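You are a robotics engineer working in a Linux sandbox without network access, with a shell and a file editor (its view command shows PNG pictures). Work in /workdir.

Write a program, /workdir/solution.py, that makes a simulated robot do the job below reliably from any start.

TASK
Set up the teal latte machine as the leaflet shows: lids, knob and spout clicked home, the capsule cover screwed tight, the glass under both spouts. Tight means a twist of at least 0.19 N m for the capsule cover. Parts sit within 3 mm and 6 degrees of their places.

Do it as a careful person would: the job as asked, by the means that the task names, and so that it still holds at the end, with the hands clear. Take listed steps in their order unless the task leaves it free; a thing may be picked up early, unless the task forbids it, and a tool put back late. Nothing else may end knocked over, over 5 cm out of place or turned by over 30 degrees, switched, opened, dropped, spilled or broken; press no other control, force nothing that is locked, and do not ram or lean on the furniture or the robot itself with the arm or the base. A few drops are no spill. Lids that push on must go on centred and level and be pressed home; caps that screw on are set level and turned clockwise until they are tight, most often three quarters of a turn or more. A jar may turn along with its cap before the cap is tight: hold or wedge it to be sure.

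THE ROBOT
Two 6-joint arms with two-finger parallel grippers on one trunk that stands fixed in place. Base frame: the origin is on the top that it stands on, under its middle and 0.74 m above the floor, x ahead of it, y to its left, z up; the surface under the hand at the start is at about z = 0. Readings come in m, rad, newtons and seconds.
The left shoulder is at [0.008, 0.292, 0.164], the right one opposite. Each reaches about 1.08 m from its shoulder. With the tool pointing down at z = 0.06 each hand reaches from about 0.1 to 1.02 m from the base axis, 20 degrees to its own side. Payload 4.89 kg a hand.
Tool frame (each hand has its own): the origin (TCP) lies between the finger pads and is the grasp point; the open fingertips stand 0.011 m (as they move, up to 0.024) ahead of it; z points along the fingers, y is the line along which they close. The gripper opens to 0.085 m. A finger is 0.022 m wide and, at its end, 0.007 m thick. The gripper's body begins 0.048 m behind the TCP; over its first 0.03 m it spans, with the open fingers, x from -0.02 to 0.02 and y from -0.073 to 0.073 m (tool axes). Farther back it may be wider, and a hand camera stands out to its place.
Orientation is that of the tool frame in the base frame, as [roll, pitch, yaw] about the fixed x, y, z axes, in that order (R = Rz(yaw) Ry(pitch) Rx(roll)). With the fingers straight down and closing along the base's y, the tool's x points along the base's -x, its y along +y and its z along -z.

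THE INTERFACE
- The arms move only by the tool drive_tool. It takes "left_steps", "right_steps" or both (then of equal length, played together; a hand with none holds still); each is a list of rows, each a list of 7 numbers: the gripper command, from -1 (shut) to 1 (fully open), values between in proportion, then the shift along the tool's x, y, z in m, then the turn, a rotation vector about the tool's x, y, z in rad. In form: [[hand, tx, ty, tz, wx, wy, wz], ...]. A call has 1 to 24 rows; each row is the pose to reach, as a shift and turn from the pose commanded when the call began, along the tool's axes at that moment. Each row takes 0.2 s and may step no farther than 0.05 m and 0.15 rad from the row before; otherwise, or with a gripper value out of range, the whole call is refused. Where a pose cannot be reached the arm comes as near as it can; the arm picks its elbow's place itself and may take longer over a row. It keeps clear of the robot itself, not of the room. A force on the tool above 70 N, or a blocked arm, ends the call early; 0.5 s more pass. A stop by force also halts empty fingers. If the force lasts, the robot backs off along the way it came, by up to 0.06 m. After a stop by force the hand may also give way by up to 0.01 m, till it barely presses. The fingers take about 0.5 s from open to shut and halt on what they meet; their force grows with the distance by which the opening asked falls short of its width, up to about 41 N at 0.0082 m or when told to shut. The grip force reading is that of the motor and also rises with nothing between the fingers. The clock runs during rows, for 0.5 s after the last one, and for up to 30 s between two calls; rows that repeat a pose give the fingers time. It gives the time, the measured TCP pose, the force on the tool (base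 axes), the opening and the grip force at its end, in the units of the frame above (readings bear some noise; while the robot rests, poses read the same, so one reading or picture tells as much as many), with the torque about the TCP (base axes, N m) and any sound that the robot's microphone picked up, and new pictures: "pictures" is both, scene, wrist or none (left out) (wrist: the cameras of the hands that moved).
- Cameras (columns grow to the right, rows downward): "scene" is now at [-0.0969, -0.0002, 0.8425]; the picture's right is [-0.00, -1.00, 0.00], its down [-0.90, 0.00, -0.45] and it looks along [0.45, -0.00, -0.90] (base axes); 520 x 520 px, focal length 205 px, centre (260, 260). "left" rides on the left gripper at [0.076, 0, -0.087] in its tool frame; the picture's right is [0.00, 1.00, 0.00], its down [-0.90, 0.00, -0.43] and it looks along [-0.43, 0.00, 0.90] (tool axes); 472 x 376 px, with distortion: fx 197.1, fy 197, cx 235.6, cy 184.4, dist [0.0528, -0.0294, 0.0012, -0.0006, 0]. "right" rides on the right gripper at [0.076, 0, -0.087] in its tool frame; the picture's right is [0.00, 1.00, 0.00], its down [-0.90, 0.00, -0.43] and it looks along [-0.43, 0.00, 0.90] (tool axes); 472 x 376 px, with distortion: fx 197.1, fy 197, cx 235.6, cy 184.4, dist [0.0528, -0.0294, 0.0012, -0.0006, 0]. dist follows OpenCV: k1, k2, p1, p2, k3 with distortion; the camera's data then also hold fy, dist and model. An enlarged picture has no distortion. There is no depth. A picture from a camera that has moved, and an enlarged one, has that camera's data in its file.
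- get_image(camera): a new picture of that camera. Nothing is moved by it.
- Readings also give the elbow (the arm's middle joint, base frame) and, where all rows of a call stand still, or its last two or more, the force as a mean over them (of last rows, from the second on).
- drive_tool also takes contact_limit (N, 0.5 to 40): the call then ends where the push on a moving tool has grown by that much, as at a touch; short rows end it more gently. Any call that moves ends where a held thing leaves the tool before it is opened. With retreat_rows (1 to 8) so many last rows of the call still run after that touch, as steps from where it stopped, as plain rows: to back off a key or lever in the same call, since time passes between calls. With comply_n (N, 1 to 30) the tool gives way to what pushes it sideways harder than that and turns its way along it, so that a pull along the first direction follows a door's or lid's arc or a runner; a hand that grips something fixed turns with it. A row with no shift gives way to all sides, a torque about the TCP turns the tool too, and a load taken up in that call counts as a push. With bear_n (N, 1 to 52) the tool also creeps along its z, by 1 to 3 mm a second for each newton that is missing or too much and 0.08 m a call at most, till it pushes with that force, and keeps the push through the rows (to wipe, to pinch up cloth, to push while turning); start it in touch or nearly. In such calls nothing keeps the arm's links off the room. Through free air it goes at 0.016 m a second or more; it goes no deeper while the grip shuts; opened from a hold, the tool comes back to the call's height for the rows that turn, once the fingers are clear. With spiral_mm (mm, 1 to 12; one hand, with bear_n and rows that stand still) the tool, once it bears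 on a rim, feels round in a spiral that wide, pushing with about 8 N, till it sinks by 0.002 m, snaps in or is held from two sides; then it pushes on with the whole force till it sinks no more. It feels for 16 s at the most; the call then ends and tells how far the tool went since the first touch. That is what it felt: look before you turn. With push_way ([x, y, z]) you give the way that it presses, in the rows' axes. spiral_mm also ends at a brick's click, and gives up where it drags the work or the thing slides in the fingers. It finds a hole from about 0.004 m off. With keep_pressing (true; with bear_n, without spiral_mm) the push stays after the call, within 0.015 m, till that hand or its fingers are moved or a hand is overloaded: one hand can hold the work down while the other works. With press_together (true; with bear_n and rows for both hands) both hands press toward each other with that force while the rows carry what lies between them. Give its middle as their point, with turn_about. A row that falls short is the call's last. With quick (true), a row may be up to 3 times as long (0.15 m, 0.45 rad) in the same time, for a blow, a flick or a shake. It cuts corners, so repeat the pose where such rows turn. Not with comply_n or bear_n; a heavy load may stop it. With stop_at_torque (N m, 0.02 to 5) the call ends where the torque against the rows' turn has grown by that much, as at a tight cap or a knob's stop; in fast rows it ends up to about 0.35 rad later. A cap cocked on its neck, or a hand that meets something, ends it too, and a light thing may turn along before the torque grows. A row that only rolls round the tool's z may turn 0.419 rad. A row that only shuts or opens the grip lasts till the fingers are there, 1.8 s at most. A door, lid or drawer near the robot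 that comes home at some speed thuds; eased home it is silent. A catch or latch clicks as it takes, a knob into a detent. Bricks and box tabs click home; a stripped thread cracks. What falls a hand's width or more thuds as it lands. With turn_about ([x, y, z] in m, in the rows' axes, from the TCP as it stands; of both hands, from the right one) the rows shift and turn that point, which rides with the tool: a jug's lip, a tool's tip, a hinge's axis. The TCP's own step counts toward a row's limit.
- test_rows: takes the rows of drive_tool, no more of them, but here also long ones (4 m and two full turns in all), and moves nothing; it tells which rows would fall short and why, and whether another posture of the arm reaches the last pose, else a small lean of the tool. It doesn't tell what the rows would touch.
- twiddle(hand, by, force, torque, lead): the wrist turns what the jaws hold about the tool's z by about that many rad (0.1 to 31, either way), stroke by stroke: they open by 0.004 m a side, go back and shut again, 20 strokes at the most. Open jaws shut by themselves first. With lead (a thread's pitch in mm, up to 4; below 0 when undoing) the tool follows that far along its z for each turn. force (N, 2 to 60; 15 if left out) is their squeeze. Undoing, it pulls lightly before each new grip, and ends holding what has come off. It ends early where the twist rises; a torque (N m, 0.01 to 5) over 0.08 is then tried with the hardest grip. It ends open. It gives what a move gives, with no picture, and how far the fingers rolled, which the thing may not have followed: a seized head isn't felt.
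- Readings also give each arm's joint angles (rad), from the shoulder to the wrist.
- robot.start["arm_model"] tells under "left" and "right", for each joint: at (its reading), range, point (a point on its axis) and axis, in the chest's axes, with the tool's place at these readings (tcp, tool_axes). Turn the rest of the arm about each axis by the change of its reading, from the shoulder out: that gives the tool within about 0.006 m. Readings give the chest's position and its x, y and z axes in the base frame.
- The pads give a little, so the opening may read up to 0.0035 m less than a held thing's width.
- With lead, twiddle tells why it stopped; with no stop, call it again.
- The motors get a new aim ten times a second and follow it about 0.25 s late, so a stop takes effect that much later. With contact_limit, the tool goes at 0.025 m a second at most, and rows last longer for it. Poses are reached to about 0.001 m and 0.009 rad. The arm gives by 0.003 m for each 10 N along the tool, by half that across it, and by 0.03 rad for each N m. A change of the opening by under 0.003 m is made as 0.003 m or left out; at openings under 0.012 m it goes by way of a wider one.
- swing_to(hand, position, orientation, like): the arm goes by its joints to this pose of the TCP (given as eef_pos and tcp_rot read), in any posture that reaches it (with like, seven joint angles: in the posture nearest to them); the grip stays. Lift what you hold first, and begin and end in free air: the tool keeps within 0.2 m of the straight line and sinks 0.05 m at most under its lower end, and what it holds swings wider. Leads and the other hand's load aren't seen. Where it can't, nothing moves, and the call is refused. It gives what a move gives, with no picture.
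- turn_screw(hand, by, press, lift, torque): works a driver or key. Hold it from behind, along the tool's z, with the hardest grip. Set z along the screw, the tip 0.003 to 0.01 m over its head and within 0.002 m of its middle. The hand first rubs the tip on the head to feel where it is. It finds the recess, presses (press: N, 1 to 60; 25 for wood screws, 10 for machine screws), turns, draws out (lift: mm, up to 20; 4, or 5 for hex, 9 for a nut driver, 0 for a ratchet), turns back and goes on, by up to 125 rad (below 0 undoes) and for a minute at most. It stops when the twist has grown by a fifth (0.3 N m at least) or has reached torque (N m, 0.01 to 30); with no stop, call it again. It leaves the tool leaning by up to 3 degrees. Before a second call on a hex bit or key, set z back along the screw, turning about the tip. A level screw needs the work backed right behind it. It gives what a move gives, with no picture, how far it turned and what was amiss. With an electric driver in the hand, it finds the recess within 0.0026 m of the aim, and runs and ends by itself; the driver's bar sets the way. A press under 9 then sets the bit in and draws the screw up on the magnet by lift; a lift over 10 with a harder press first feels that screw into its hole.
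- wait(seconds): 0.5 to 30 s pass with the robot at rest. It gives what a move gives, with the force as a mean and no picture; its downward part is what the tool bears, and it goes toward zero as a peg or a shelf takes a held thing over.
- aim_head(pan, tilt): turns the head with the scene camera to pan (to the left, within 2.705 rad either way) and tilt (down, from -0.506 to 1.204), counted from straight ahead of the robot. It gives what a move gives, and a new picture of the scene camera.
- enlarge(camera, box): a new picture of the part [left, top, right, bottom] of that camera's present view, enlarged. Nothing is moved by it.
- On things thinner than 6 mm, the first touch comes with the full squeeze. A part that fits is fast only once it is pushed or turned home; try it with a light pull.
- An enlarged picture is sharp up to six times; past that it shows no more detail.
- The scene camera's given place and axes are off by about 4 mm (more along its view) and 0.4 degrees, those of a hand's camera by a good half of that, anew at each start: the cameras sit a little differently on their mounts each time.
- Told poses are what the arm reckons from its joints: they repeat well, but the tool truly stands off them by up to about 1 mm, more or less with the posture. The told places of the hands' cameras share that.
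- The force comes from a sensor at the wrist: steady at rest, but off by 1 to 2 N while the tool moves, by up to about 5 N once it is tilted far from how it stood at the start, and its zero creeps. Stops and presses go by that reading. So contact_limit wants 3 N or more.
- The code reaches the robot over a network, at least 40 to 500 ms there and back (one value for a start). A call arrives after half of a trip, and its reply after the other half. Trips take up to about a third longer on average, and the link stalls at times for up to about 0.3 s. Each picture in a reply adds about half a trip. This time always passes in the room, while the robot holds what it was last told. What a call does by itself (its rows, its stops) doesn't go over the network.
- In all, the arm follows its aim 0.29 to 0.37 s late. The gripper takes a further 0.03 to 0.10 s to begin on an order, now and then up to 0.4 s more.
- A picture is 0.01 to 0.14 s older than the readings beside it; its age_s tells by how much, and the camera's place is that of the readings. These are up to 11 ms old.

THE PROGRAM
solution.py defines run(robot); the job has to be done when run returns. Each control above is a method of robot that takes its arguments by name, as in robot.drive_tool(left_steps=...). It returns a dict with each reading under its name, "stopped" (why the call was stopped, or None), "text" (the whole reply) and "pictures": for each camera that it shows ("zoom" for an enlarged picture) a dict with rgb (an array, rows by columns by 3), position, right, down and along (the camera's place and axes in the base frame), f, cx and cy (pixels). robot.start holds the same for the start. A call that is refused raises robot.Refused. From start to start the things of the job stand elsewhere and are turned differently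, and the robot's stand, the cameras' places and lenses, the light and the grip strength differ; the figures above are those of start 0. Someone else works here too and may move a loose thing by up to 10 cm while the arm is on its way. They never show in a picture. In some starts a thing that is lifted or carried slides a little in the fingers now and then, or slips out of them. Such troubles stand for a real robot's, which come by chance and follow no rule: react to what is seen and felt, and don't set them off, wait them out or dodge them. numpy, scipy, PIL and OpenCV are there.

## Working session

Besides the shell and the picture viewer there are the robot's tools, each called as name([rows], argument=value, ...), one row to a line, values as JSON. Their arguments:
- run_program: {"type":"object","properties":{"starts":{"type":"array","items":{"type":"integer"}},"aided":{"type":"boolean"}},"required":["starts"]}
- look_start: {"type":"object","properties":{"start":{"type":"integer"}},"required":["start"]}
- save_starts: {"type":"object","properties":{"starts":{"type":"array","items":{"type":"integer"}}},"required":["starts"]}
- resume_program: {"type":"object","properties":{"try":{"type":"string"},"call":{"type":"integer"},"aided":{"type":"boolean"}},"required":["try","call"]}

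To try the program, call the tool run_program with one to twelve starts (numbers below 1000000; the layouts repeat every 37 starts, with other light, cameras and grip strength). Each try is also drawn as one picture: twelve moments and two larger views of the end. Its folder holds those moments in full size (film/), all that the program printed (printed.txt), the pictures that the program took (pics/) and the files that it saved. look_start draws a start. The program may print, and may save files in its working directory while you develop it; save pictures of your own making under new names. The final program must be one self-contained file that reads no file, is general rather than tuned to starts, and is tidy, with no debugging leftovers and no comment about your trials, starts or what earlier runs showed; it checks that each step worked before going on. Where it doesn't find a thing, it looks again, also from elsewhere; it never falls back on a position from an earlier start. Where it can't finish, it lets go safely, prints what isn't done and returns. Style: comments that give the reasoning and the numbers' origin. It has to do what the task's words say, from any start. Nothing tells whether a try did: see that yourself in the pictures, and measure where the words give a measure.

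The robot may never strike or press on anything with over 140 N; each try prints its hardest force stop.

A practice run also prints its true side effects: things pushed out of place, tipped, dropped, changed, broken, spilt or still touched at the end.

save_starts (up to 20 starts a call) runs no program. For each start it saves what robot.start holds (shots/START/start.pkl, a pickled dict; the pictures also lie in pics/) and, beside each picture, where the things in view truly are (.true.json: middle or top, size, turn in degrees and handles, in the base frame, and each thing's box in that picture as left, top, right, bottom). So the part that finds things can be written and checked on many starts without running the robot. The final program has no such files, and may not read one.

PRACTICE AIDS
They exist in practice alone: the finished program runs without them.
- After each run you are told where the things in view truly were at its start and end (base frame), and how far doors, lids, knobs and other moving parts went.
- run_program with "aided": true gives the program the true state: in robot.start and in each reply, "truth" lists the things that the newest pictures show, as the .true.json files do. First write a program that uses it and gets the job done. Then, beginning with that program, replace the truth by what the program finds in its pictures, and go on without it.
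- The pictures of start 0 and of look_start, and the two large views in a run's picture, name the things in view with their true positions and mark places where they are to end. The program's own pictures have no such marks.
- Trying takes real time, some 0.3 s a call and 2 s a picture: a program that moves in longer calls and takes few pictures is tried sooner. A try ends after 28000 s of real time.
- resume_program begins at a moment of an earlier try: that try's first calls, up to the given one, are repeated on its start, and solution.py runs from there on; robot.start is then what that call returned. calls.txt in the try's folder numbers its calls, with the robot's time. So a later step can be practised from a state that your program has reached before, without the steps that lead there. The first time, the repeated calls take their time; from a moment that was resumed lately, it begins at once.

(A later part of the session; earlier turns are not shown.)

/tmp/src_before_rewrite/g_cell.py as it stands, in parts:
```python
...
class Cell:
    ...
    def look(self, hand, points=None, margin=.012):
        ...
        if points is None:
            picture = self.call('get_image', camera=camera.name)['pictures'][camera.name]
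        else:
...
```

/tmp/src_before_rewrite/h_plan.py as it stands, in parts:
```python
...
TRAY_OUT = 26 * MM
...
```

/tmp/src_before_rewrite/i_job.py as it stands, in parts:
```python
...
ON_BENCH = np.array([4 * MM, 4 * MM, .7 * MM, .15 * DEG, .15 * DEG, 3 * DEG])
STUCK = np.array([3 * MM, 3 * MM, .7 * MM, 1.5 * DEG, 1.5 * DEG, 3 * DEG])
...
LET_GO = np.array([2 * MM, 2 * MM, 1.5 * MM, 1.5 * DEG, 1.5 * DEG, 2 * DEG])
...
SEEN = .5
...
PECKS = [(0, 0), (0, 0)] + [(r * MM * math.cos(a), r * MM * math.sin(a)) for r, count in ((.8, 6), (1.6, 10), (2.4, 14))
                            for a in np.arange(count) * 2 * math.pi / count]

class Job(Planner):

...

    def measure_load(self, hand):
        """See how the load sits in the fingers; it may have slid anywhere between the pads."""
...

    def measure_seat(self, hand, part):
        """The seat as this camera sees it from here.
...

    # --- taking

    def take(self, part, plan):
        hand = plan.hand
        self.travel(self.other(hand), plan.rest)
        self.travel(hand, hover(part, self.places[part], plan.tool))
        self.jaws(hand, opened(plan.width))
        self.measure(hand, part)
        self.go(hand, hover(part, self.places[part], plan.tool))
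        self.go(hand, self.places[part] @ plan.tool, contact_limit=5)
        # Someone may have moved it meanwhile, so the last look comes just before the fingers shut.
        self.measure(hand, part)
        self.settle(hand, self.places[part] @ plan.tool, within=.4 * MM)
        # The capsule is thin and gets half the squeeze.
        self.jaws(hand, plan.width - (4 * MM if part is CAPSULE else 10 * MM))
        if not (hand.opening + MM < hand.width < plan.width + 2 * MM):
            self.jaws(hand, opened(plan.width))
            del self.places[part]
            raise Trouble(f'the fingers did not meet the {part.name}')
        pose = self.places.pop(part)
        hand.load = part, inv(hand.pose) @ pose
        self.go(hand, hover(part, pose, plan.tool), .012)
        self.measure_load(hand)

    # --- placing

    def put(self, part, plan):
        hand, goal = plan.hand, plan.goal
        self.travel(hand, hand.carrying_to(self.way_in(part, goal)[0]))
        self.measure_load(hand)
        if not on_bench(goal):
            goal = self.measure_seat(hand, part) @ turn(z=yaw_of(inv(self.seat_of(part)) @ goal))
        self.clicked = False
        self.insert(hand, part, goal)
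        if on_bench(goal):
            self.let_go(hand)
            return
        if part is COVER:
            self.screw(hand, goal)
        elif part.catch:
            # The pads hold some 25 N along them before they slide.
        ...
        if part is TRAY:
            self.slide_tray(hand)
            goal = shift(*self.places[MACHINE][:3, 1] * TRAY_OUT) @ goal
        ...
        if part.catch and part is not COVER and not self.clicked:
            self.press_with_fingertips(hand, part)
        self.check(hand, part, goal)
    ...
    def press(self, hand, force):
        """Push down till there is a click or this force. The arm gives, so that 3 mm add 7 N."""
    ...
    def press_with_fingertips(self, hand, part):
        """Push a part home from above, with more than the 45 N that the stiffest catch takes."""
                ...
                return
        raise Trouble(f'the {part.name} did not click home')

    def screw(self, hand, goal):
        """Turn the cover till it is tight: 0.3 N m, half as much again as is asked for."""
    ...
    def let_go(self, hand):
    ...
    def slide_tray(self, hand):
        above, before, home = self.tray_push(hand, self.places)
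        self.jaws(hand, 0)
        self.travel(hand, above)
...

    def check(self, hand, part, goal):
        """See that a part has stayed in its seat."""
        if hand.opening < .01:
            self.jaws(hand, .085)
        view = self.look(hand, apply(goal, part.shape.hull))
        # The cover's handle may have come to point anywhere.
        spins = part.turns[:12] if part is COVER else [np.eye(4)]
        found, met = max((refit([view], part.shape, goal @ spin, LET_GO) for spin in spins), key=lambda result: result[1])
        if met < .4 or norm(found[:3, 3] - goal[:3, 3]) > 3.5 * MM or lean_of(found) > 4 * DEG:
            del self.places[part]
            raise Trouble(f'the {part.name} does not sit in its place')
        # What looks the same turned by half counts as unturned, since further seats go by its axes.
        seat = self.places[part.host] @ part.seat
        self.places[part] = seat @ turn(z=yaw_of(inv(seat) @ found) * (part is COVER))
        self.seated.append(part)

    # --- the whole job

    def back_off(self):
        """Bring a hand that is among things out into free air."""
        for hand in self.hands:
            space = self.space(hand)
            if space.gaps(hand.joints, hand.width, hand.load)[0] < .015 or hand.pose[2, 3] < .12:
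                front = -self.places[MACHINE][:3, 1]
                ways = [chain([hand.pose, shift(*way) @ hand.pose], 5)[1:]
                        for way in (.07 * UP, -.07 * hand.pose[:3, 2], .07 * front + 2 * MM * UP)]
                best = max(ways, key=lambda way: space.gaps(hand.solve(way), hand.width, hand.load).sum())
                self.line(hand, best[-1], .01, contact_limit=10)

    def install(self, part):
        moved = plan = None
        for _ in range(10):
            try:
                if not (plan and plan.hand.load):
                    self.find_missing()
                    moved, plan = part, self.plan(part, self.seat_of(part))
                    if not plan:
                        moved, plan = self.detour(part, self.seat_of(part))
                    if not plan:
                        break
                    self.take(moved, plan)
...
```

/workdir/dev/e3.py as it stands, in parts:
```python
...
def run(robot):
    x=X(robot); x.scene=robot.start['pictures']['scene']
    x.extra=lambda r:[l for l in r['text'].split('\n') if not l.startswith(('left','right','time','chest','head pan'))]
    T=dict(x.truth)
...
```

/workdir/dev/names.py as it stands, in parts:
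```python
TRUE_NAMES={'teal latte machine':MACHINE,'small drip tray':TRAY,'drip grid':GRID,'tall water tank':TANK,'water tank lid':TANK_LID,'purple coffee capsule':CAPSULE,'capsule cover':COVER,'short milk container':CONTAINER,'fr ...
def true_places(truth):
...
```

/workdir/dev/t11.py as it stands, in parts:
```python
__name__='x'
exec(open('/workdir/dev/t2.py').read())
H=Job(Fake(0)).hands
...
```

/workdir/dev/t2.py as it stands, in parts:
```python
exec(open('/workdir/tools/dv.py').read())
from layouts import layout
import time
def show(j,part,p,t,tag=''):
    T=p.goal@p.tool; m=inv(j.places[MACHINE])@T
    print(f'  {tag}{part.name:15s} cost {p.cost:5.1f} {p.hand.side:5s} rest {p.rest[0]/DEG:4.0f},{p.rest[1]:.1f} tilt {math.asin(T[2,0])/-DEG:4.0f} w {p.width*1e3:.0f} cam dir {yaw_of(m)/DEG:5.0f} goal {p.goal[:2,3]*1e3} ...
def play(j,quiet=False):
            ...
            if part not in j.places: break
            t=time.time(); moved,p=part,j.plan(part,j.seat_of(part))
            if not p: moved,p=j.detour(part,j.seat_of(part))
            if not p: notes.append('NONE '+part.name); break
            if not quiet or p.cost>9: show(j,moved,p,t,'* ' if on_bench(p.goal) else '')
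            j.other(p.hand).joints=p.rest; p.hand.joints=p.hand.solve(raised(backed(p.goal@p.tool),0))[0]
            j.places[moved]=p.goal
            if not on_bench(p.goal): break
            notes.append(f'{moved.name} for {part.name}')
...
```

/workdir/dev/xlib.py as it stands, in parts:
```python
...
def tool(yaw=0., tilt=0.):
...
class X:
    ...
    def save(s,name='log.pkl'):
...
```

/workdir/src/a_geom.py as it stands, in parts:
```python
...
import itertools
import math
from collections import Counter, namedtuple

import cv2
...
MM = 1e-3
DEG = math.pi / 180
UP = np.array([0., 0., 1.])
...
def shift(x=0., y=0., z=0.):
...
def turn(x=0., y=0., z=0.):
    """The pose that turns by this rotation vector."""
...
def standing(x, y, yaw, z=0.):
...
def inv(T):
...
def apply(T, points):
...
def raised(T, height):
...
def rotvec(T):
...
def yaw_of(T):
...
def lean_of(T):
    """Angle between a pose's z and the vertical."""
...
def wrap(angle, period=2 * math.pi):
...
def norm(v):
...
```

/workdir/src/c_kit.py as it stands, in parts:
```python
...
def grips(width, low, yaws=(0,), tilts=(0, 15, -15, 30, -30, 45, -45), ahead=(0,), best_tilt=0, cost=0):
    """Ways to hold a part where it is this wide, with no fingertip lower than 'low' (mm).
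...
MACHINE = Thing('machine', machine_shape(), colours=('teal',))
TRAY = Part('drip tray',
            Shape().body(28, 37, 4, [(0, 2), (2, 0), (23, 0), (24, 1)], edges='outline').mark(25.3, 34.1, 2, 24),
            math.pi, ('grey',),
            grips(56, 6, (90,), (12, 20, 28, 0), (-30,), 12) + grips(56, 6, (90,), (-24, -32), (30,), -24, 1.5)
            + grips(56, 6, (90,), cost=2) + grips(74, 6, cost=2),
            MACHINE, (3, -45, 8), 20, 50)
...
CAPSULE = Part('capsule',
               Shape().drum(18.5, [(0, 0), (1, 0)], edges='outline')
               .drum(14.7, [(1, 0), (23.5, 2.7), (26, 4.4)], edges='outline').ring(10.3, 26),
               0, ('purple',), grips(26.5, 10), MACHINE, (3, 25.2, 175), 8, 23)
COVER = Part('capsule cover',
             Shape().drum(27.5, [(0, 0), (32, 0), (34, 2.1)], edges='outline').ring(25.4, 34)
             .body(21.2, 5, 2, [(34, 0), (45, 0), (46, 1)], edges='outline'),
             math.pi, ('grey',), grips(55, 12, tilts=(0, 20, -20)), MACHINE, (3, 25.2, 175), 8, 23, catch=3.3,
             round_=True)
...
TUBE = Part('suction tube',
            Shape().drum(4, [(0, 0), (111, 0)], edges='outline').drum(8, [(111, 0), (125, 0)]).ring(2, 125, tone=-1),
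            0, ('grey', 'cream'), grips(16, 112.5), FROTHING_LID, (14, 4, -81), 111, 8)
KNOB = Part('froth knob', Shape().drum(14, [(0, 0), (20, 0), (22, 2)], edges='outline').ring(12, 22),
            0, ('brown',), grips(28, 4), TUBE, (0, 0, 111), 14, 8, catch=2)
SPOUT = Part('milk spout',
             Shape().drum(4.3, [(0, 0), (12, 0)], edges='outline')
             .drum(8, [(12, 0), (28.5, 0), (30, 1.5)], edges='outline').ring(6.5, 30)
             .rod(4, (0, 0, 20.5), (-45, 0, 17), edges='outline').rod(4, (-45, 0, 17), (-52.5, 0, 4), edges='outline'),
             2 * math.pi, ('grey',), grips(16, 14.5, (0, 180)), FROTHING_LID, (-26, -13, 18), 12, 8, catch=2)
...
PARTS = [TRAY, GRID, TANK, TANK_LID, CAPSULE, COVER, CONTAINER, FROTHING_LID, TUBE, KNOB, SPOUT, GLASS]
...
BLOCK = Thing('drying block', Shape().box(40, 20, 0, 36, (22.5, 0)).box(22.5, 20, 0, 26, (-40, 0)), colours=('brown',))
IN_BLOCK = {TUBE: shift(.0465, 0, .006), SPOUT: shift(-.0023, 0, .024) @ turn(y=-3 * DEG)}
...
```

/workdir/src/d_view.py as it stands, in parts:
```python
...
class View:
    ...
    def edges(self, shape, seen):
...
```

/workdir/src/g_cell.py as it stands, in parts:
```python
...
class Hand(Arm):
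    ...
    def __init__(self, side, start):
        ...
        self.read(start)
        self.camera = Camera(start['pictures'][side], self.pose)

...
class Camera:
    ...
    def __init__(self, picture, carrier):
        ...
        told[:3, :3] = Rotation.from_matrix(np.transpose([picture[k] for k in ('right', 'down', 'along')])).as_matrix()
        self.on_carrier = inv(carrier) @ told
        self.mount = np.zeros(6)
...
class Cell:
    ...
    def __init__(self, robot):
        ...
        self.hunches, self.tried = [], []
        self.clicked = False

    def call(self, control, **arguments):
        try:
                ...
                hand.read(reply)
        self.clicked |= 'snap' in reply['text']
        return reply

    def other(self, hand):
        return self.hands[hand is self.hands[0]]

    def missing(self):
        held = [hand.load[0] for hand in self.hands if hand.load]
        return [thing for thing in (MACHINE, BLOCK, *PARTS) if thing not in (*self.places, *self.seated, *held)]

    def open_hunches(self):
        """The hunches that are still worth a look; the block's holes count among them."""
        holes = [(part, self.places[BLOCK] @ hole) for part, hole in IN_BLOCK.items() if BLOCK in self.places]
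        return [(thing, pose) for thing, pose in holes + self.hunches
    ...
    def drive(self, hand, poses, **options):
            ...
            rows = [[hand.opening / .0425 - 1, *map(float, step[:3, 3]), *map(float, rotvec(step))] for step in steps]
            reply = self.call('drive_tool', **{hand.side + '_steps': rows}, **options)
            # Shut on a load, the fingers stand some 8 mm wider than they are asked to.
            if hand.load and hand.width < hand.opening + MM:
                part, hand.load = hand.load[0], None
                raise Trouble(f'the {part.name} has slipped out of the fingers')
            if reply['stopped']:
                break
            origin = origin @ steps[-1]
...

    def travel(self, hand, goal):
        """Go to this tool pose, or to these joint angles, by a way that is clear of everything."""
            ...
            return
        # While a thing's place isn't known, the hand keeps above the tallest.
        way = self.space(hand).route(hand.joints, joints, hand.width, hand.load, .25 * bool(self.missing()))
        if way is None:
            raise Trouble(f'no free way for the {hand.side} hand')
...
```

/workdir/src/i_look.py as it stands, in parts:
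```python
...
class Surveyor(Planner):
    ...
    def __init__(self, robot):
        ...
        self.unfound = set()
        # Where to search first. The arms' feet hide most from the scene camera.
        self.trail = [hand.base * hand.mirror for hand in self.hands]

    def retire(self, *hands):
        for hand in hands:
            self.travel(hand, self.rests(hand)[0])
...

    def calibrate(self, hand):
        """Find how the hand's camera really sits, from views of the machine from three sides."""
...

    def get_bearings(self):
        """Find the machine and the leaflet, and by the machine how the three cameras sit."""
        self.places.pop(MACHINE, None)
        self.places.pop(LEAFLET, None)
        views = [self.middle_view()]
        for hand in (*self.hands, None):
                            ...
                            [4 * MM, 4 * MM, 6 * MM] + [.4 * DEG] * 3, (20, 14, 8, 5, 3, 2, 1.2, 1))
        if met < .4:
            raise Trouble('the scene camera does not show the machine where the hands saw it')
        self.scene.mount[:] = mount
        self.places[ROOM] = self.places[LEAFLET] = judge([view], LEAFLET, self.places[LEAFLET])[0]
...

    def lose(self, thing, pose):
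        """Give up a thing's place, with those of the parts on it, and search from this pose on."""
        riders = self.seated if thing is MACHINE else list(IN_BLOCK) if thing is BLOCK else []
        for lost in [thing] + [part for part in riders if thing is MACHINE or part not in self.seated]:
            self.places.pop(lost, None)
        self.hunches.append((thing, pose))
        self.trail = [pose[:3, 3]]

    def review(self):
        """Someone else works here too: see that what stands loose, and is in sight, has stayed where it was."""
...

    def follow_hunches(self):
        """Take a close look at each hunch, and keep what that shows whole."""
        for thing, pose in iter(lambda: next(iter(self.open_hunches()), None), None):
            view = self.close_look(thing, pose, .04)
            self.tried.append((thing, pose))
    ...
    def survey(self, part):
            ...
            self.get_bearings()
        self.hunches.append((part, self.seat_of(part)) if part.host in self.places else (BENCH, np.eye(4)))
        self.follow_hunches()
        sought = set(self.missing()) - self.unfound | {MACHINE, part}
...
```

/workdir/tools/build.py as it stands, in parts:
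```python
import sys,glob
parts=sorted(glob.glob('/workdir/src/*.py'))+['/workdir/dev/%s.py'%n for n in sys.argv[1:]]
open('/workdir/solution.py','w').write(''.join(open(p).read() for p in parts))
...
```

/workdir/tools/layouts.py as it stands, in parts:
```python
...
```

```bash
cd /workdir && python3 - <<'EOF'
def sub(path, a, b, n=1):
    s=open(path).read(); assert s.count(a)>=1, (path,a); assert n==0 or s.count(a)==n,(path,a,s.count(a)); open(path,'w').write(s.replace(a,b))
L='src/i_look.py'; C='src/g_cell.py'
s=open(L).read()
a=s.index("    def lose(self"); b=s.index("    def review(")
s=s[:a]+s[b:]
s=s.replace('''        # Where to search first. The arms' feet hide most from the scene camera.
        self.trail = [hand.base * hand.mirror for hand in self.hands]
''','')
s=s.replace('''        self.hunches.append((part, self.seat_of(part)) if part.host in self.places else (BENCH, np.eye(4)))
''','')
s=s.replace('''        for thing, pose in iter(lambda: next(iter(self.open_hunches()), None), None):
''','''        while hunches := self.open_hunches():
            thing, pose = hunches[0]
''')
s=s.replace('''        self.places.pop(MACHINE, None)
        self.places.pop(LEAFLET, None)
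''','''        for thing in (MACHINE, LEAFLET, ROOM):
            self.places.pop(thing, None)
''')
open(L,'w').write(s)
sub(C, '''        self.clicked = False

    def call''', '''        # Where to search first. The arms' feet hide most from the scene camera.
        self.trail = [hand.base * hand.mirror for hand in self.hands]
        self.clicked = False

    def call''')
sub(C, '''    def open_hunches(self):''', '''    def lose(self, thing, pose):
        """Give up a thing's place, with those of the parts on it, and search from this pose on."""
        stuck = [part for part in IN_BLOCK if part not in self.seated]
        for lost in (thing, *{MACHINE: self.seated, BLOCK: stuck}.get(thing, ())):
            self.places.pop(lost, None)
        self.hunches.append((thing, pose))
        self.trail = [pose[:3, 3]]

    def open_hunches(self):''')
sub(C, '''                part, hand.load = hand.load[0], None
                raise''', '''                part, pose, hand.load = hand.load[0], hand.load_pose, None
                # It has fallen into its seat, if it was over that, or else onto the bench.
                seat = self.places[part.host] @ part.seat
                over = norm(seat[:2, 3] - pose[:2, 3]) < .03
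                self.lose(part, standing(*pose[:2, 3], yaw_of(pose), over * seat[2, 3]))
                raise''')
sub(C, '''                seat = self.places[part.host] @ part.seat
''', '''                seat = self.places.get(part.host, shift(z=-part.seat[2, 3])) @ part.seat
''')
sub(C, '''    def travel(self, hand, goal):''', '''    def route(self, hand, joints):
        """While a thing's place isn't known, the hand keeps above the tallest."""
        return self.space(hand).route(hand.joints, joints, hand.width, hand.load, .25 * bool(self.missing()))

    def travel(self, hand, goal):''')
sub(C, '''        # While a thing's place isn't known, the hand keeps above the tallest.
        way = self.space(hand).route(hand.joints, joints, hand.width, hand.load, .25 * bool(self.missing()))
''', '''        way = self.route(hand, joints)
''')
sub('src/a_geom.py', "import math\n", "import math\nimport re\n")
old=open('/tmp/src_before_rewrite/i_job.py').read()
head=old[:old.index('class Job(')]
def method(name):
    a=old.index(f'    def {name}(self'); b=old.index('\n\n    ',a)
    while old[b:b+10]=='\n\n        ': b=old.index('\n\n    ',b+2)
    return old[a:b]+'\n\n'
open('src/j_job.py','w').write(head+'''class Job(Surveyor):

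    # --- measuring

    def measure(self, hand, part):
        """Put a loose part's place right by a close look, or give it up if it isn't there."""
        pose = self.places[part]
        view = self.look(hand, apply(pose, part.shape.hull))
        self.places[part], met = refit([view], part.shape, pose, ON_BENCH if on_bench(part, pose) else STUCK)
        if met < SEEN:
            self.lose(part, pose)
            raise Trouble(f'the {part.name} does not show where it was')

'''+method('measure_load')+method('measure_seat').replace('''        if met < .4:
''','''        if met < .4:
            self.lose(MACHINE, self.places[MACHINE])
''')+'''    # --- taking

    def take(self, plan):
        part, hand, width = plan.part, plan.hand, plan.part.grips[plan.grip].width
        self.travel(self.other(hand), plan.rest)
        self.travel(hand, hover(part, self.places[part], plan.tool))
        self.jaws(hand, opened(width))
        self.measure(hand, part)
        self.go(hand, hover(part, self.places[part], plan.tool))
        self.go(hand, self.places[part] @ plan.tool, contact_limit=5)
        # Someone may have moved it meanwhile, so the last look comes just before the fingers shut.
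        self.measure(hand, part)
        pose = self.places[part]
        self.settle(hand, pose @ plan.tool, within=.4 * MM)
        # The capsule is thin and gets half the squeeze.
        self.jaws(hand, width - (4 * MM if part is CAPSULE else 10 * MM))
        if not (hand.opening + MM < hand.width < width + 2 * MM):
            self.jaws(hand, opened(width))
            self.lose(part, pose)
            raise Trouble(f'the fingers did not meet the {part.name}')
        hand.load = part, inv(hand.pose) @ self.places.pop(part)
        self.go(hand, hover(part, pose, plan.tool), .012)
        self.measure_load(hand)

    # --- placing

    def set_down(self, hand, spot):
        """Lower the load onto this spot of the bench, till it touches, and let go."""
        part = hand.load[0]
        self.travel(hand, hand.carrying_to(self.way_in(part, spot)[0]))
        self.line(hand, hand.carrying_to(raised(spot, -.02)), 3 * MM, contact_limit=4)
        self.let_go(hand)
        self.places[part] = shift(*self.places[part][:2, 3] - spot[:2, 3]) @ spot

    def put(self, plan):
        part, hand = plan.part, plan.hand
        self.travel(hand, hand.carrying_to(self.way_in(part, self.seat_of(part) @ plan.spin)[0]))
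        self.measure_load(hand)
        goal = self.measure_seat(hand, part) @ plan.spin
        self.clicked = False
        self.insert(hand, part, goal)
        if part is COVER:
            self.screw(hand)
        elif part.catch:
            # The pads hold some 25 N along them before they slide.
            self.press(hand, 18)
        self.let_go(hand)
        if part is TRAY:
            self.slide_tray(hand)
            goal = shift(*self.places[MACHINE][:3, 1] * TRAY_OUT) @ goal
        self.places[part] = goal
        if part.catch and not self.clicked:
            self.press_with_fingertips(hand, part)
        self.check(hand, part, goal)

    def insert(self, hand, part, goal):
        """Lower the load till it lies in its seat, or on its catch. Where it meets the rim, try beside."""
        def entered():
            return hand.load_pose[2, 3] - goal[2, 3] < part.catch + 2 * MM

        # A push on the rim of a wide part would tip it in the fingers; a thin stem may rub as it goes in.
        limit = 7 if part in (TUBE, KNOB, SPOUT) else 4
        for offset in PECKS:
            _, entry, there = self.way_in(part, shift(*offset) @ goal)
            self.go(hand, hand.carrying_to(entry), 8 * MM, contact_limit=5)
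            self.settle(hand, hand.carrying_to(entry), hand.load[1][:3, 3])
            self.line(hand, hand.carrying_to(raised(there, -3 * MM)), 1.5 * MM, contact_limit=limit)
            if not entered():
                self.measure_load(hand)
            if entered():
                return
            self.go(hand, raised(hand.pose, entry[2, 3] - hand.load_pose[2, 3]), 5 * MM)
        raise Trouble(f'the {part.name} does not go into its seat')

'''+method('press')+method('press_with_fingertips').replace('''        raise Trouble(f'the {part.name} did not click home')
''','')+'''    def screw(self, hand):
        """Turn the cover till it is tight: 0.3 N m, half as much again as is asked for."""
        rolled = 0
        for _ in range(4):
            text = self.call('twiddle', hand=hand.side, by=6.3, force=25, torque=.3, lead=2)['text']
            rolled += float(re.search(r'rolled: ([-\\d.]+)', text)[1])
            if 'torque asked' in text:
                break
        self.clicked = 'torque asked' in text and rolled > 1.5 * math.pi
        if not self.clicked:
            # Tight after less than three quarters of a turn, it sits cocked; never tight, it has missed the thread.
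            self.call('twiddle', hand=hand.side, by=-min(rolled, 9) - 2, force=25, lead=-2)
            self.let_go(hand)
            raise Trouble('the capsule cover has not run down its thread')

'''+method('let_go')+method('slide_tray').replace('''        above, before, home = self.tray_push(hand, self.places)
''','''        way = self.tray_push(hand, self.places)
        if way is None:
            raise Trouble('no room to push the drip tray in')
        above, before, home = way
''')+'''    def check(self, hand, part, goal):
        """See that a part has stayed in its seat, if need be by a second look from elsewhere."""
        if hand.opening < .01:
            self.jaws(hand, .085)
        # The cover's handle may have come to point anywhere.
        spins = part.turns[:12] if part is COVER else [np.eye(4)]
        view = self.look(hand, apply(goal, part.shape.hull))
        for again in (False, True):
            view = again and self.go_and_see(hand, part, goal, .012, distance=.25) or view
            found, met = max((refit([view], part.shape, goal @ spin, LET_GO) for spin in spins), key=lambda fit: fit[1])
            off = inv(goal) @ found
            # Without a click, only its height can tell that a part is past its catch.
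            low = self.clicked or not part.catch or off[2, 3] < part.catch / 2
            askew = lean_of(off) if len(part.turns) > 2 else norm(rotvec(off))
            if met > .4 and low and norm(off[:3, 3]) < 3 * MM and askew < 4.5 * DEG:
                # What looks the same turned by half counts as unturned, since further seats go by its axes.
                seat = self.places[part.host] @ part.seat
                self.places[part] = seat @ turn(z=yaw_of(inv(seat) @ found) * (part is COVER))
                self.seated.append(part)
                return
        self.places[part] = found
        if met < SEEN:
            self.lose(part, goal)
        raise Trouble(f'the {part.name} does not sit in its place')

    # --- the whole job

    def back_off(self):
        """Bring a hand that is among things out into free air: up, back along itself, or out of the bay."""
        for hand in self.hands:
            space = self.space(hand)
            if space.gaps(hand.joints, hand.width, hand.load)[0] < .015 or hand.pose[2, 3] < .12:
                ways = [.07 * UP, -.07 * hand.pose[:3, 2], (-.07, 0, 2 * MM)]
                lines = [chain([hand.pose, shift(*way) @ hand.pose], 5)[1:] for way in ways]
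                best = max(lines, key=lambda line: space.gaps(hand.solve(line), hand.width, hand.load).sum())
                self.line(hand, best[-1], .01, contact_limit=10)

    def choose(self, part):
        """The plan that puts a part in, or that makes way for it; if need be, with both arms out of the way."""
        for _ in range(2):
            if plan := self.plan(part) or self.detour(part):
                return plan
            self.retire(*self.hands)
        return None

    def install(self, part):
        plan, tries, troubled = None, 0, False
        for _ in range(14):
            try:
                if troubled:
                    self.back_off()
                troubled = False
                self.survey(part)
                if not (plan and plan.hand.load):
                    plan, tries = self.choose(part), 0
                    if not plan:
                        break
                    self.take(plan)
                tries += 1
                # What has failed twice is set down, to be taken afresh.
                if tries > 2 and plan.part not in IN_BLOCK and (spot := self.parking(plan.hand)) is not None:
                    self.set_down(plan.hand, spot)
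                elif plan.spot is not None:
                    self.set_down(plan.hand, plan.spot @ plan.spin)
                else:
                    self.put(plan)
                    return
            except Trouble as trouble:
                print(f'Trouble: {trouble}.')
                troubled = True
                if plan:
                    self.failures.update([(plan.part, plan.hand, plan.grip), (plan.part, plan.hand)])
        raise Trouble(f'the {part.name} could not be fitted')

    def wind_up(self):
        """Set down what is still held, and bring the hands clear."""
        for hand in sorted(self.hands, key=lambda hand: not hand.load):
            try:
                self.back_off()
                if hand.load and (spot := self.parking(hand)) is not None:
                    self.set_down(hand, spot)
                self.retire(hand)
            except Trouble as trouble:
                print(f'Trouble: {trouble}.')


def run(robot):
    job = Job(robot)
    try:
        for part in PARTS:
            job.install(part)
    except Trouble as trouble:
        print(f'Giving up: {trouble}.')
    finally:
        job.wind_up()
    left = [part.name for part in PARTS if part not in job.seated]
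    print(f'Not fitted: {", ".join(left)}.' if left else 'The latte machine is set up.')
''')
EOF
sed -n 1,400p src/j_job.py | sed -n 15,175p
```

```text
SEEN = .5
# Where a part lands on its seat's rim, it is tried here (m), in steps smaller than the tightest fit.
PECKS = [(0, 0), (0, 0)] + [(r * MM * math.cos(a), r * MM * math.sin(a)) for r, count in ((.8, 6), (1.6, 10), (2.4, 14))
                            for a in np.arange(count) * 2 * math.pi / count]


class Job(Surveyor):

    # --- measuring

    def measure(self, hand, part):
        """Put a loose part's place right by a close look, or give it up if it isn't there."""
        pose = self.places[part]
        view = self.look(hand, apply(pose, part.shape.hull))
        self.places[part], met = refit([view], part.shape, pose, ON_BENCH if on_bench(part, pose) else STUCK)
        if met < SEEN:
            self.lose(part, pose)
            raise Trouble(f'the {part.name} does not show where it was')

    def measure_load(self, hand):
        """See how the load sits in the fingers; it may have slid anywhere between the pads."""
        part, pose = hand.load[0], hand.load_pose
        view = self.look(hand, apply(pose, part.shape.hull), .02)
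        pads = hand.pose @ shift(z=fingertip(hand.width) - 7 * MM)
        slid = [pads @ shift(x * MM, 0, z * MM) @ inv(pads) @ pose
                for x in np.arange(-12, 13, 2) for z in np.arange(-8, 23, 2)]
        slid.sort(key=lambda guess: -support([view], part.shape, guess, 1.5 * MM))
        pads[:3, :3] = turn(z=math.atan2(-pads[0, 1], pads[1, 1]))[:3, :3]
        fits = [refit([view], part.shape, guess, spread, (2.5, 1.5, 1, .8, .8), pads)
                for guess, spread in [(pose, IN_HAND)] + [(guess, SLID) for guess in slid[:4]]]
        # Of two fits that are alike the shorter slide is the likelier, and no slide is likelier still.
        found, met = max(fits[1:], key=lambda result: result[1] - 8 * norm((result[0] - pose)[:3, 3]))
        if met < fits[0][1] + .05:
            found, met = fits[0]
        if met < .45:
            raise Trouble(f'the {part.name} does not sit in the fingers as it was taken')
        hand.load = part, inv(hand.pose) @ found

    def measure_seat(self, hand, part):
        """The seat as this camera sees it from here.

        The load is measured from the same place, so the errors of camera and arm cancel out.
        """
        host = self.places[part.host]
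        reach = max(part.radius + .015, .045)
        mouth = apply(host @ part.seat, [(x, y, part.depth) for x in (-reach, reach) for y in (-reach, reach)])
        view = self.look(hand, mouth, 0)
        found, met = refit([view], part.host.shape, host, IN_SEAT)
        if met < .4:
            self.lose(MACHINE, self.places[MACHINE])
            raise Trouble(f'the {part.host.name} does not show where it was')
        close, met = refit([view], part.socket, found, AT_MOUTH, (1.2, .8, .8))
        return self.seat_of(part, close if met > SEEN else found)

    # --- taking

    def take(self, plan):
        part, hand, width = plan.part, plan.hand, plan.part.grips[plan.grip].width
        self.travel(self.other(hand), plan.rest)
        self.travel(hand, hover(part, self.places[part], plan.tool))
        self.jaws(hand, opened(width))
        self.measure(hand, part)
        self.go(hand, hover(part, self.places[part], plan.tool))
        self.go(hand, self.places[part] @ plan.tool, contact_limit=5)
        # Someone may have moved it meanwhile, so the last look comes just before the fingers shut.
        self.measure(hand, part)
        pose = self.places[part]
        self.settle(hand, pose @ plan.tool, within=.4 * MM)
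        # The capsule is thin and gets half the squeeze.
        self.jaws(hand, width - (4 * MM if part is CAPSULE else 10 * MM))
        if not (hand.opening + MM < hand.width < width + 2 * MM):
            self.jaws(hand, opened(width))
            self.lose(part, pose)
            raise Trouble(f'the fingers did not meet the {part.name}')
        hand.load = part, inv(hand.pose) @ self.places.pop(part)
        self.go(hand, hover(part, pose, plan.tool), .012)
        self.measure_load(hand)

    # --- placing

    def set_down(self, hand, spot):
        """Lower the load onto this spot of the bench, till it touches, and let go."""
        part = hand.load[0]
        self.travel(hand, hand.carrying_to(self.way_in(part, spot)[0]))
        self.line(hand, hand.carrying_to(raised(spot, -.02)), 3 * MM, contact_limit=4)
        self.let_go(hand)
        self.places[part] = shift(*self.places[part][:2, 3] - spot[:2, 3]) @ spot

    def put(self, plan):
        part, hand = plan.part, plan.hand
        self.travel(hand, hand.carrying_to(self.way_in(part, self.seat_of(part) @ plan.spin)[0]))
        self.measure_load(hand)
        goal = self.measure_seat(hand, part) @ plan.spin
        self.clicked = False
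        self.insert(hand, part, goal)
        if part is COVER:
            self.screw(hand)
        elif part.catch:
            # The pads hold some 25 N along them before they slide.
            self.press(hand, 18)
        self.let_go(hand)
        if part is TRAY:
            self.slide_tray(hand)
            goal = shift(*self.places[MACHINE][:3, 1] * TRAY_OUT) @ goal
        self.places[part] = goal
        if part.catch and not self.clicked:
            self.press_with_fingertips(hand, part)
        self.check(hand, part, goal)

    def insert(self, hand, part, goal):
        """Lower the load till it lies in its seat, or on its catch. Where it meets the rim, try beside."""
        def entered():
            return hand.load_pose[2, 3] - goal[2, 3] < part.catch + 2 * MM

        # A push on the rim of a wide part would tip it in the fingers; a thin stem may rub as it goes in.
        limit = 7 if part in (TUBE, KNOB, SPOUT) else 4
        for offset in PECKS:
            _, entry, there = self.way_in(part, shift(*offset) @ goal)
            self.go(hand, hand.carrying_to(entry), 8 * MM, contact_limit=5)
            self.settle(hand, hand.carrying_to(entry), hand.load[1][:3, 3])
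            self.line(hand, hand.carrying_to(raised(there, -3 * MM)), 1.5 * MM, contact_limit=limit)
            if not entered():
                self.measure_load(hand)
            if entered():
                return
            self.go(hand, raised(hand.pose, entry[2, 3] - hand.load_pose[2, 3]), 5 * MM)
        raise Trouble(f'the {part.name} does not go into its seat')

    def press(self, hand, force):
        """Push down till there is a click or this force. The arm gives, so that 3 mm add 7 N."""
        start, free, asked = hand.pose, hand.force[2], 0
        while not self.clicked and hand.force[2] - free < force and asked < (force / 2 + 3) * MM:
            asked += 3 * MM
            if self.drive(hand, [raised(hand.pose, -k * MM) for k in (1, 2, 3, 3, 3)])['stopped']:
                return
        if asked:
            self.go(hand, raised(hand.pose, asked - (start[2, 3] - hand.pose[2, 3])), 4 * MM)

    def press_with_fingertips(self, hand, part):
        """Push a part home from above, with more than the 45 N that the stiffest catch takes."""
        way = self.fingertip_press(hand, part)
        if way is None:
            raise Trouble(f'no room to press the {part.name} home')
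        self.jaws(hand, 0)
        self.travel(hand, way[0])
        for _ in range(2):
            self.go(hand, raised(way[1], 6 * MM), contact_limit=5)
            self.line(hand, raised(way[1], -4 * MM), 1.5 * MM, contact_limit=4)
            self.press(hand, 50)
            self.go(hand, way[0])
            if self.clicked:
                return

    def screw(self, hand):
        """Turn the cover till it is tight: 0.3 N m, half as much again as is asked for."""
        rolled = 0
        for _ in range(4):
            text = self.call('twiddle', hand=hand.side, by=6.3, force=25, torque=.3, lead=2)['text']
            rolled += float(re.search(r'rolled: ([-\d.]+)', text)[1])
            if 'torque asked' in text:
                break
```

```bash
cd /workdir && python3 - <<'EOF'
s=open('src/g_cell.py').read()
a=s.index("            # Shut on a load, the fingers stand"); b=s.index("            if reply['stopped']:\n                break")
s=s[:a]+s[b:]
s=s.replace('''        self.clicked |= 'snap' in reply['text']
        return reply
''','''        self.clicked |= 'snap' in reply['text']
        for hand in self.hands:
            # Shut on a load, the fingers stand some 8 mm wider than they are asked to.
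            gone = 'left the tool' in str(reply['stopped']) and hand.side + '_steps' in arguments
            if hand.load and (gone or hand.width < hand.opening + MM):
                part, pose, hand.load = hand.load[0], hand.load_pose, None
                # It has fallen into its seat, if it was over that, or else onto the bench.
                seat = self.places.get(part.host, shift(x=9)) @ part.seat
                over = norm(seat[:2, 3] - pose[:2, 3]) < .03
                self.lose(part, standing(*pose[:2, 3], yaw_of(pose), over * seat[2, 3]))
                raise Trouble(f'the {part.name} has slipped out of the fingers')
        return reply
''')
open('src/g_cell.py','w').write(s)
EOF
cat > dev/log.py <<'EOF'

import pickle, traceback, os, builtins, time as _time
from PIL import Image as _Image
np.set_printoptions(precision=2,suppress=True,linewidth=200)
DEV={'truth':{},'n':0,'log':[],'job':None,'fits':[],'t':0,'notes':[]}
os.makedirs('fits',exist_ok=True)
_TR=open('trace.txt','w')
def trace(*a): builtins.print(*a,file=_TR,flush=True)
def print(*a):
    trace('>>>',*a); builtins.print(f"#{DEV['n']}",*a)
SHAPES={id(t.shape):t for t in TRUE_NAMES.values()}
SOCKETS={id(p.socket):p for p in PARTS}
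class _Robot:
    def __init__(s,robot): s.robot=robot; s.start=robot.start; s.Refused=robot.Refused
    def __getattr__(s,control):
        def f(**a):
            DEV['n']+=1; r=getattr(s.robot,control)(**a); DEV['last']=r; return r
        return f
_call=Cell.call
def _logged(self,control,**a):
    DEV['job']=self; DEV['last']=None
    try: return _call(self,control,**a)
    finally:
        if DEV['last']: _note(self,control,a,DEV['last'])
def _note(self,control,a,r):
    DEV['t']=r.get('time',DEV['t'])
    for t in r.get('truth') or []:
        o=DEV['truth'].get(t['name']); DEV['truth'][t['name']]=t
        th=TRUE_NAMES.get(t['name'])
        if o and th in self.places and th not in self.seated and norm(np.subtract(o['centre'],t['centre']))>.004 and norm(np.subtract(t['centre'][:2],self.places[th][:2,3]))>(.03 if th is SPOUT else .006): print(f"TRUTH MOVED {t['name']} {o['centre']} -> {t['centre']} tilt {t.get('tilt')}")
    extra=[l for l in r['text'].split('\n') if l and not l.startswith(('left_','right_','time','chest','head pan','left:','right:','zoom','scene','left joints allow','right joints allow'))]
    h=[x for x in self.hands if x.side+'_steps' in a or a.get('hand')==x.side]
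    if h and (r['stopped'] or extra or control!='drive_tool' or DEV.get('all')):
        h=h[0]; txt=' | '.join(extra).replace('the force on the tool changed by as much as was asked; the commanded pose now lies on the row\'s line, as far along as the tool got','TOUCH')
        trace(f"    #{DEV['n']} t={r['time']:.0f} {control} {h.side} p={h.pose[:3,3]*1e3} F={h.force} M={np.array(r[h.side+'_moment'])} w={h.width*1e3:.1f} ff={r[h.side+'_finger_force']}", txt[:330])
    for k,p in r['pictures'].items():
        DEV['log'].append(dict(p,n=DEV['n'],kind=k,cam=a.get('camera'),truth=dict(DEV['truth']),seen=[t['name'] for t in r.get('truth') or []],stage=DEV.get('stage'),
            places={t.name:P.copy() for t,P in self.places.items()},seated=[t.name for t in self.seated],scene_mount=self.scene.mount.copy(),
            hunches=[(t.name,P.copy()) for t,P in self.hunches],
            hands={x.side:dict(pose=x.pose.copy(),joints=x.joints.copy(),width=x.width,mount=x.camera.mount.copy(),on_carrier=x.camera.on_carrier,load=x.load and (x.load[0].name,x.load[1].copy())) for x in self.hands}))
        DEV['log'][-1]['rgb']=cv2.imencode('.png',p['rgb'])[1]
Cell.call=_logged
def _vs(thing,T):
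    tr=true_places(DEV['truth'].values()).get(thing)
    return '' if tr is None else f"vs truth {(T[:3,3]-tr[:3,3])*1e3} {wrap(yaw_of(T)-yaw_of(tr),thing.period or 1e-9)/DEG:.1f}"
def _save(v,shape,T,label):
    im=v.rgb.copy()
    for p in v.edges(shape,inv(v.pose)@T)[1]: cv2.circle(im,tuple(np.round(p*8).astype(int)),6,(255,0,0),-1,cv2.LINE_AA,3)
    cv2.putText(im,f"{DEV['n']} {label}",(3,14),0,.5,(255,255,0),1,cv2.LINE_AA)
    _Image.fromarray(im).save(f"fits/{DEV['n']:04d}_{label[:-5].replace(' ','_')}.jpg",quality=85)
_refit=refit
def refit(views,shape,pose,spread,*a,**k):
    new,met=_refit(views,shape,pose,spread,*a,**k)
    if DEV.get('stage') in ('measure','measure_load','measure_seat','check'): DEV['fits'].append((views[-1],shape,pose,new,met))
    return new,met
_cands=candidates
def candidates(things,views,hunches=()):
    t0=_time.process_time(); out=_cands(things,views,hunches)
    trace(f"    #{DEV['n']} search {len(things)} things, {len(views)} views, {_time.process_time()-t0:.1f} s", [t.name for t,_ in hunches])
    for m,t,T in out[:3 if hunches else 16]:
        if m>.3: trace(f"        {m:.2f} {t.name} {T[:3,3]*1e3} lean {lean_of(T)/DEG:.0f} {_vs(t,T)}")
    if hunches and out: _save(views[0],out[0][1].shape,out[0][2],f"{out[0][1].name} {out[0][0]:.2f}")
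    return out
_judge=judge
def judge(views,thing,pose):
    r=_judge(views,thing,pose)
    if DEV.get('stage')=='review': trace(f"    #{DEV['n']} review {DEV['log'][-1]['cam']} {thing.name} met {r[1]:.2f} moved {norm(r[0][:3,3]-pose[:3,3])*1e3:.1f}", 'DOUBT' if r[1]<.4 or norm(r[0][:3,3]-pose[:3,3])>.005 else '')
    return r
def _flush():
    F=DEV['fits']; DEV['fits']=[]
    for key in dict.fromkeys((id(f[0]),id(f[1])) for f in F):
        G=[f for f in F if (id(f[0]),id(f[1]))==key]; v,shape,_,new,met=max(G,key=lambda f:f[4]); pose=G[0][2]; key=key[1]
        if DEV.get('was')=='measure_load' and met<G[0][4]+.05: v,shape,_,new,met=G[0]
        thing=SHAPES.get(key) or SOCKETS[key].host; name=thing.name+('' if key in SHAPES else ' socket')
        trace(f"    #{DEV['n']} {DEV.get('was')} {name} met {met:.2f} moved {(new[:3,3]-pose[:3,3])*1e3} {rotvec(inv(pose)@new)/DEG}",_vs(thing,new))
        _save(v,shape,new,f"{name} {met:.2f}")
def _wrap(name,announce,flush=False,after=None):
    f=getattr(Job,name,None)
    if f is None: return
    def g(self,*a,**k):
        d=[x.name if isinstance(x,Thing) else x.side if isinstance(x,Hand) else f"{x.part.name} [{x.hand.side} cost {x.cost:.1f} tilt {math.asin(np.clip(x.tool[2,0],-1,1))/-DEG:.0f} w {x.part.grips[x.grip].width*1e3:.0f}{' BENCH' if x.spot is not None else ''}]" if isinstance(x,Plan) else '' for x in a]
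        if announce: trace(f"#{DEV['n']} t={DEV['t']:.0f} == {name}",*d)
        old=DEV.get('stage'); DEV['stage']=name; was=DEV.get('all')
        if name in ('press',): DEV['all']=True
        if flush: DEV['fits']=[]
        try: return f(self,*a,**k)
        finally:
            DEV['stage']=old; DEV['all']=was; DEV['was']=name
            if flush: _flush()
            if after: after(self,*a)
    setattr(Job,name,g)
def _short(self,hand,part,goal=None):
    if hand.load and goal is not None: trace(f"    {part.name}: load - goal {(hand.load_pose[:3,3]-goal[:3,3])*1e3} F={hand.force}")
def _cal(self,hand=None):
    c=hand.camera if hand else self.scene
    if MACHINE in self.places: trace('    mount',c.mount[:3]*1e3,c.mount[3:]/DEG,'machine',_vs(MACHINE,self.places[MACHINE]),'leaflet',_vs(LEAFLET,self.places.get(LEAFLET,np.eye(4))))
for _n in ('take','put','set_down','slide_tray','press_with_fingertips','screw','back_off','detour','go_and_see','lose','wind_up','tiles'): _wrap(_n,True)
for _n in ('calibrate','get_bearings'): _wrap(_n,True,after=_cal)
for _n in ('review','follow_hunches'): _wrap(_n,False)
for _n in ('measure','measure_load','measure_seat','check'): _wrap(_n,False,True)
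for _n in ('insert','press'): _wrap(_n,False,after=_short)
_run=run
def run(robot):
    for t in robot.start.get('truth') or []: DEV['truth'][t['name']]=t
    try: _run(_Robot(robot))
    except Exception:
        trace(traceback.format_exc()); builtins.print(traceback.format_exc()[-600:])
    pickle.dump(DEV['log'],open('log.pkl','wb'))
    job=DEV['job']
    if DEV['truth']:
        job.call('get_image',camera='scene')
        TP=true_places(DEV['truth'].values()); W={MACHINE:TP[MACHINE]}; bad=[]
        for p in PARTS:
            W[p]=W[p.host]@p.seat; d=inv(W[p])@TP[p]; yaw=wrap(yaw_of(d),p.period if len(p.turns)<3 else 1e-9)/DEG
            trace('final',p.name,d[:3,3]*1e3,round(yaw,1))
            if norm(d[:3,3])>.0025 or abs(yaw)>4: bad.append(f"{p.name} {norm(d[:3,3])*1e3:.1f} mm {yaw:.0f} deg")
        builtins.print('off:',bad if len(bad)<4 else len(bad))
    builtins.print(f"calls {DEV['n']} time {DEV['t']:.0f} cpu {_time.process_time():.0f}")
EOF
cat > tools/dv.py <<'EOF'
import sys,pickle,glob,os
sys.path.insert(0,'/workdir/tools')
for _f in sorted(glob.glob('/workdir/src/*.py')):
    exec(compile(open(_f).read(),_f,'exec'))
from mont import mont
from PIL import Image
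np.set_printoptions(precision=2,suppress=True,linewidth=170)
def draw(view,items,scale=1,label='',reach=None):
    im=cv2.resize(view.rgb,None,fx=scale,fy=scale,interpolation=cv2.INTER_CUBIC).copy()
    for shape,seen in items:
        s,px,n,d,w=view.edges(shape,seen)
        for p in px:
            cv2.circle(im,tuple(np.round(((p+.5)*scale-.5)*8).astype(int)),6,(255,0,0),-1,cv2.LINE_AA,3)
    cv2.putText(im,label,(3,12),0,.42,(255,255,0),1,cv2.LINE_AA)
    return Image.fromarray(im)
exec(open('/workdir/dev/names.py').read())
BY_NAME={t.name:t for t in PARTS+[MACHINE,BLOCK,LEAFLET,ROOM,BENCH,MAST]}
def load_log(run):
    L=pickle.load(open(glob.glob(f'/workdir/runs/{run}*/log.pkl')[0],'rb'))
    for p in L: p['rgb']=cv2.imdecode(p['rgb'],cv2.IMREAD_UNCHANGED)
    return L
class Fake:
    def __init__(s,i=0): s.start=pickle.load(open(f'/workdir/shots/{i}/start.pkl','rb'))
def job_at(p,start=0):
    j=Job(Fake(start)); j.places={BY_NAME[k]:v for k,v in p['places'].items()}
    for h in j.hands:
        d=p['hands'][h.side]; h.pose=d['pose']; h.joints=d['joints']; h.width=d['width']; h.camera.mount[:]=d['mount']; h.camera.on_carrier=d.get('on_carrier',h.camera.on_carrier); h.load=d['load'] and (BY_NAME[d['load'][0]],d['load'][1])
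    j.seated=[BY_NAME[n] for n in p.get('seated',[])]
    j.scene.mount[:]=p.get('scene_mount',0)
    if p['cam']=='scene': j.scene.on_carrier=Camera(p,np.eye(4)).on_carrier
    return j
def view_of(p,j=None):
    j=j or job_at(p); h=[h for h in j.hands if h.side==p['cam']]; h=h[0] if h else None
    return j,h,j.outlook(h,picture=p)
EOF
python3 - <<'EOF'
s=open('/workdir/dev/t2.py').read()
s=s.replace("T=p.goal@p.tool;","G=goal_of(j,p); T=G@p.tool;").replace("w {p.width*1e3:.0f}","w {part.grips[p.grip].width*1e3:.0f}").replace("{p.goal[:2,3]*1e3}","{G[:2,3]*1e3}")
s=s.replace("def show(","def goal_of(j,p): return (j.seat_of(p.part) if p.spot is None else p.spot)@p.spin\ndef show(")
s=s.replace("moved,p=part,j.plan(part,j.seat_of(part))\n            if not p: moved,p=j.detour(part,j.seat_of(part))","p=j.plan(part) or j.detour(part)")
s=s.replace("            if not quiet or p.cost>9: show(j,moved,p,t,'* ' if on_bench(p.goal) else '')","            moved=p.part; G=goal_of(j,p)\n            if not quiet or p.cost>9: show(j,moved,p,t,'* ' if p.spot is not None else '')")
s=s.replace("backed(p.goal@p.tool)","backed(G@p.tool)").replace("j.places[moved]=p.goal","j.places[moved]=G").replace("if not on_bench(p.goal): break","if p.spot is None: break")
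open('/workdir/dev/t2.py','w').write(s)
EOF
(python3 dev/t2.py q 0 1 2 3 4 5 > /tmp/a.txt 2>&1 & python3 dev/t2.py q 6 7 8 9 10 11 > /tmp/b.txt 2>&1; wait); cat /tmp/a.txt /tmp/b.txt
```

```text
layout 0 [6, 1] start gaps [array([50.]), array([44.81])]
['drip tray for drip tray', 'drip grid for drip grid'] 14 s
layout 1 [4, 1] start gaps [array([50.]), array([33.35])]
[] 8 s
layout 2 [9, 1] start gaps [array([50.]), array([42.43])]
  * drip tray       cost  10.6 right rest    0,-0.1 tilt   30 w 74 cam dir   -90 goal [520. 400.] t 3.1
  * drip tray       cost  10.6 right rest    0,-0.1 tilt   30 w 74 cam dir   -90 goal [520. 400.] t 3.1
  * drip tray       cost  10.6 right rest    0,-0.1 tilt   30 w 74 cam dir   -90 goal [520. 400.] t 3.0
  * drip tray       cost  10.6 right rest    0,-0.1 tilt   30 w 74 cam dir   -90 goal [520. 400.] t 3.1
  * drip tray       cost  10.6 right rest    0,-0.1 tilt   30 w 74 cam dir   -90 goal [520. 400.] t 3.0
  * frothing lid    cost  10.0 right rest   20,-0.1 tilt  -45 w 76 cam dir    90 goal [ 140. -140.] t 2.4
['drip tray for drip tray', 'drip tray for drip tray', 'drip tray for drip tray', 'drip tray for drip tray', 'drip tray for drip tray', 'drip tray for drip tray', 'LOOP drip tray', 'frothing lid for frothing lid'] 33 s
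layout 3 [8, 1] start gaps [array([50.]), array([47.72])]
  glass           cost   9.5 right rest   45,-0.4 tilt  -38 w 52 cam dir    75 goal [326.91  83.41] t 0.9
[] 9 s
layout 4 [9, 1] start gaps [array([-5.62]), array([21.44])]
[] 13 s
layout 5 [9, 1] start gaps [array([50.]), array([5.58])]
[] 8 s
layout 6 [8, 1] start gaps [array([50.]), array([46.98])]
['glass for drip tray'] 16 s
layout 7 [6, 1] start gaps [array([50.]), array([41.05])]
[] 19 s
layout 8 [6, 1] start gaps [array([50.]), array([29.87])]
['drip tray for drip tray', 'drip grid for drip grid', 'drip grid for drip grid', 'drip grid for drip grid', 'drip grid for drip grid', 'drip grid for drip grid', 'drip grid for drip grid', 'LOOP drip grid', 'capsule cover for capsule cover', 'NONE milk spout'] 28 s
layout 9 [6, 1] start gaps [array([50.]), array([20.52])]
[] 9 s
layout 10 [5, 1] start gaps [array([50.]), array([41.31])]
[] 11 s
layout 11 [8, 1] start gaps [array([24.81]), array([5.7])]
  glass           cost  10.6 right rest   25,-0.7 tilt  -38 w 52 cam dir    75 goal [360.22  96.6 ] t 1.3
['capsule cover for drip tray'] 13 s
```

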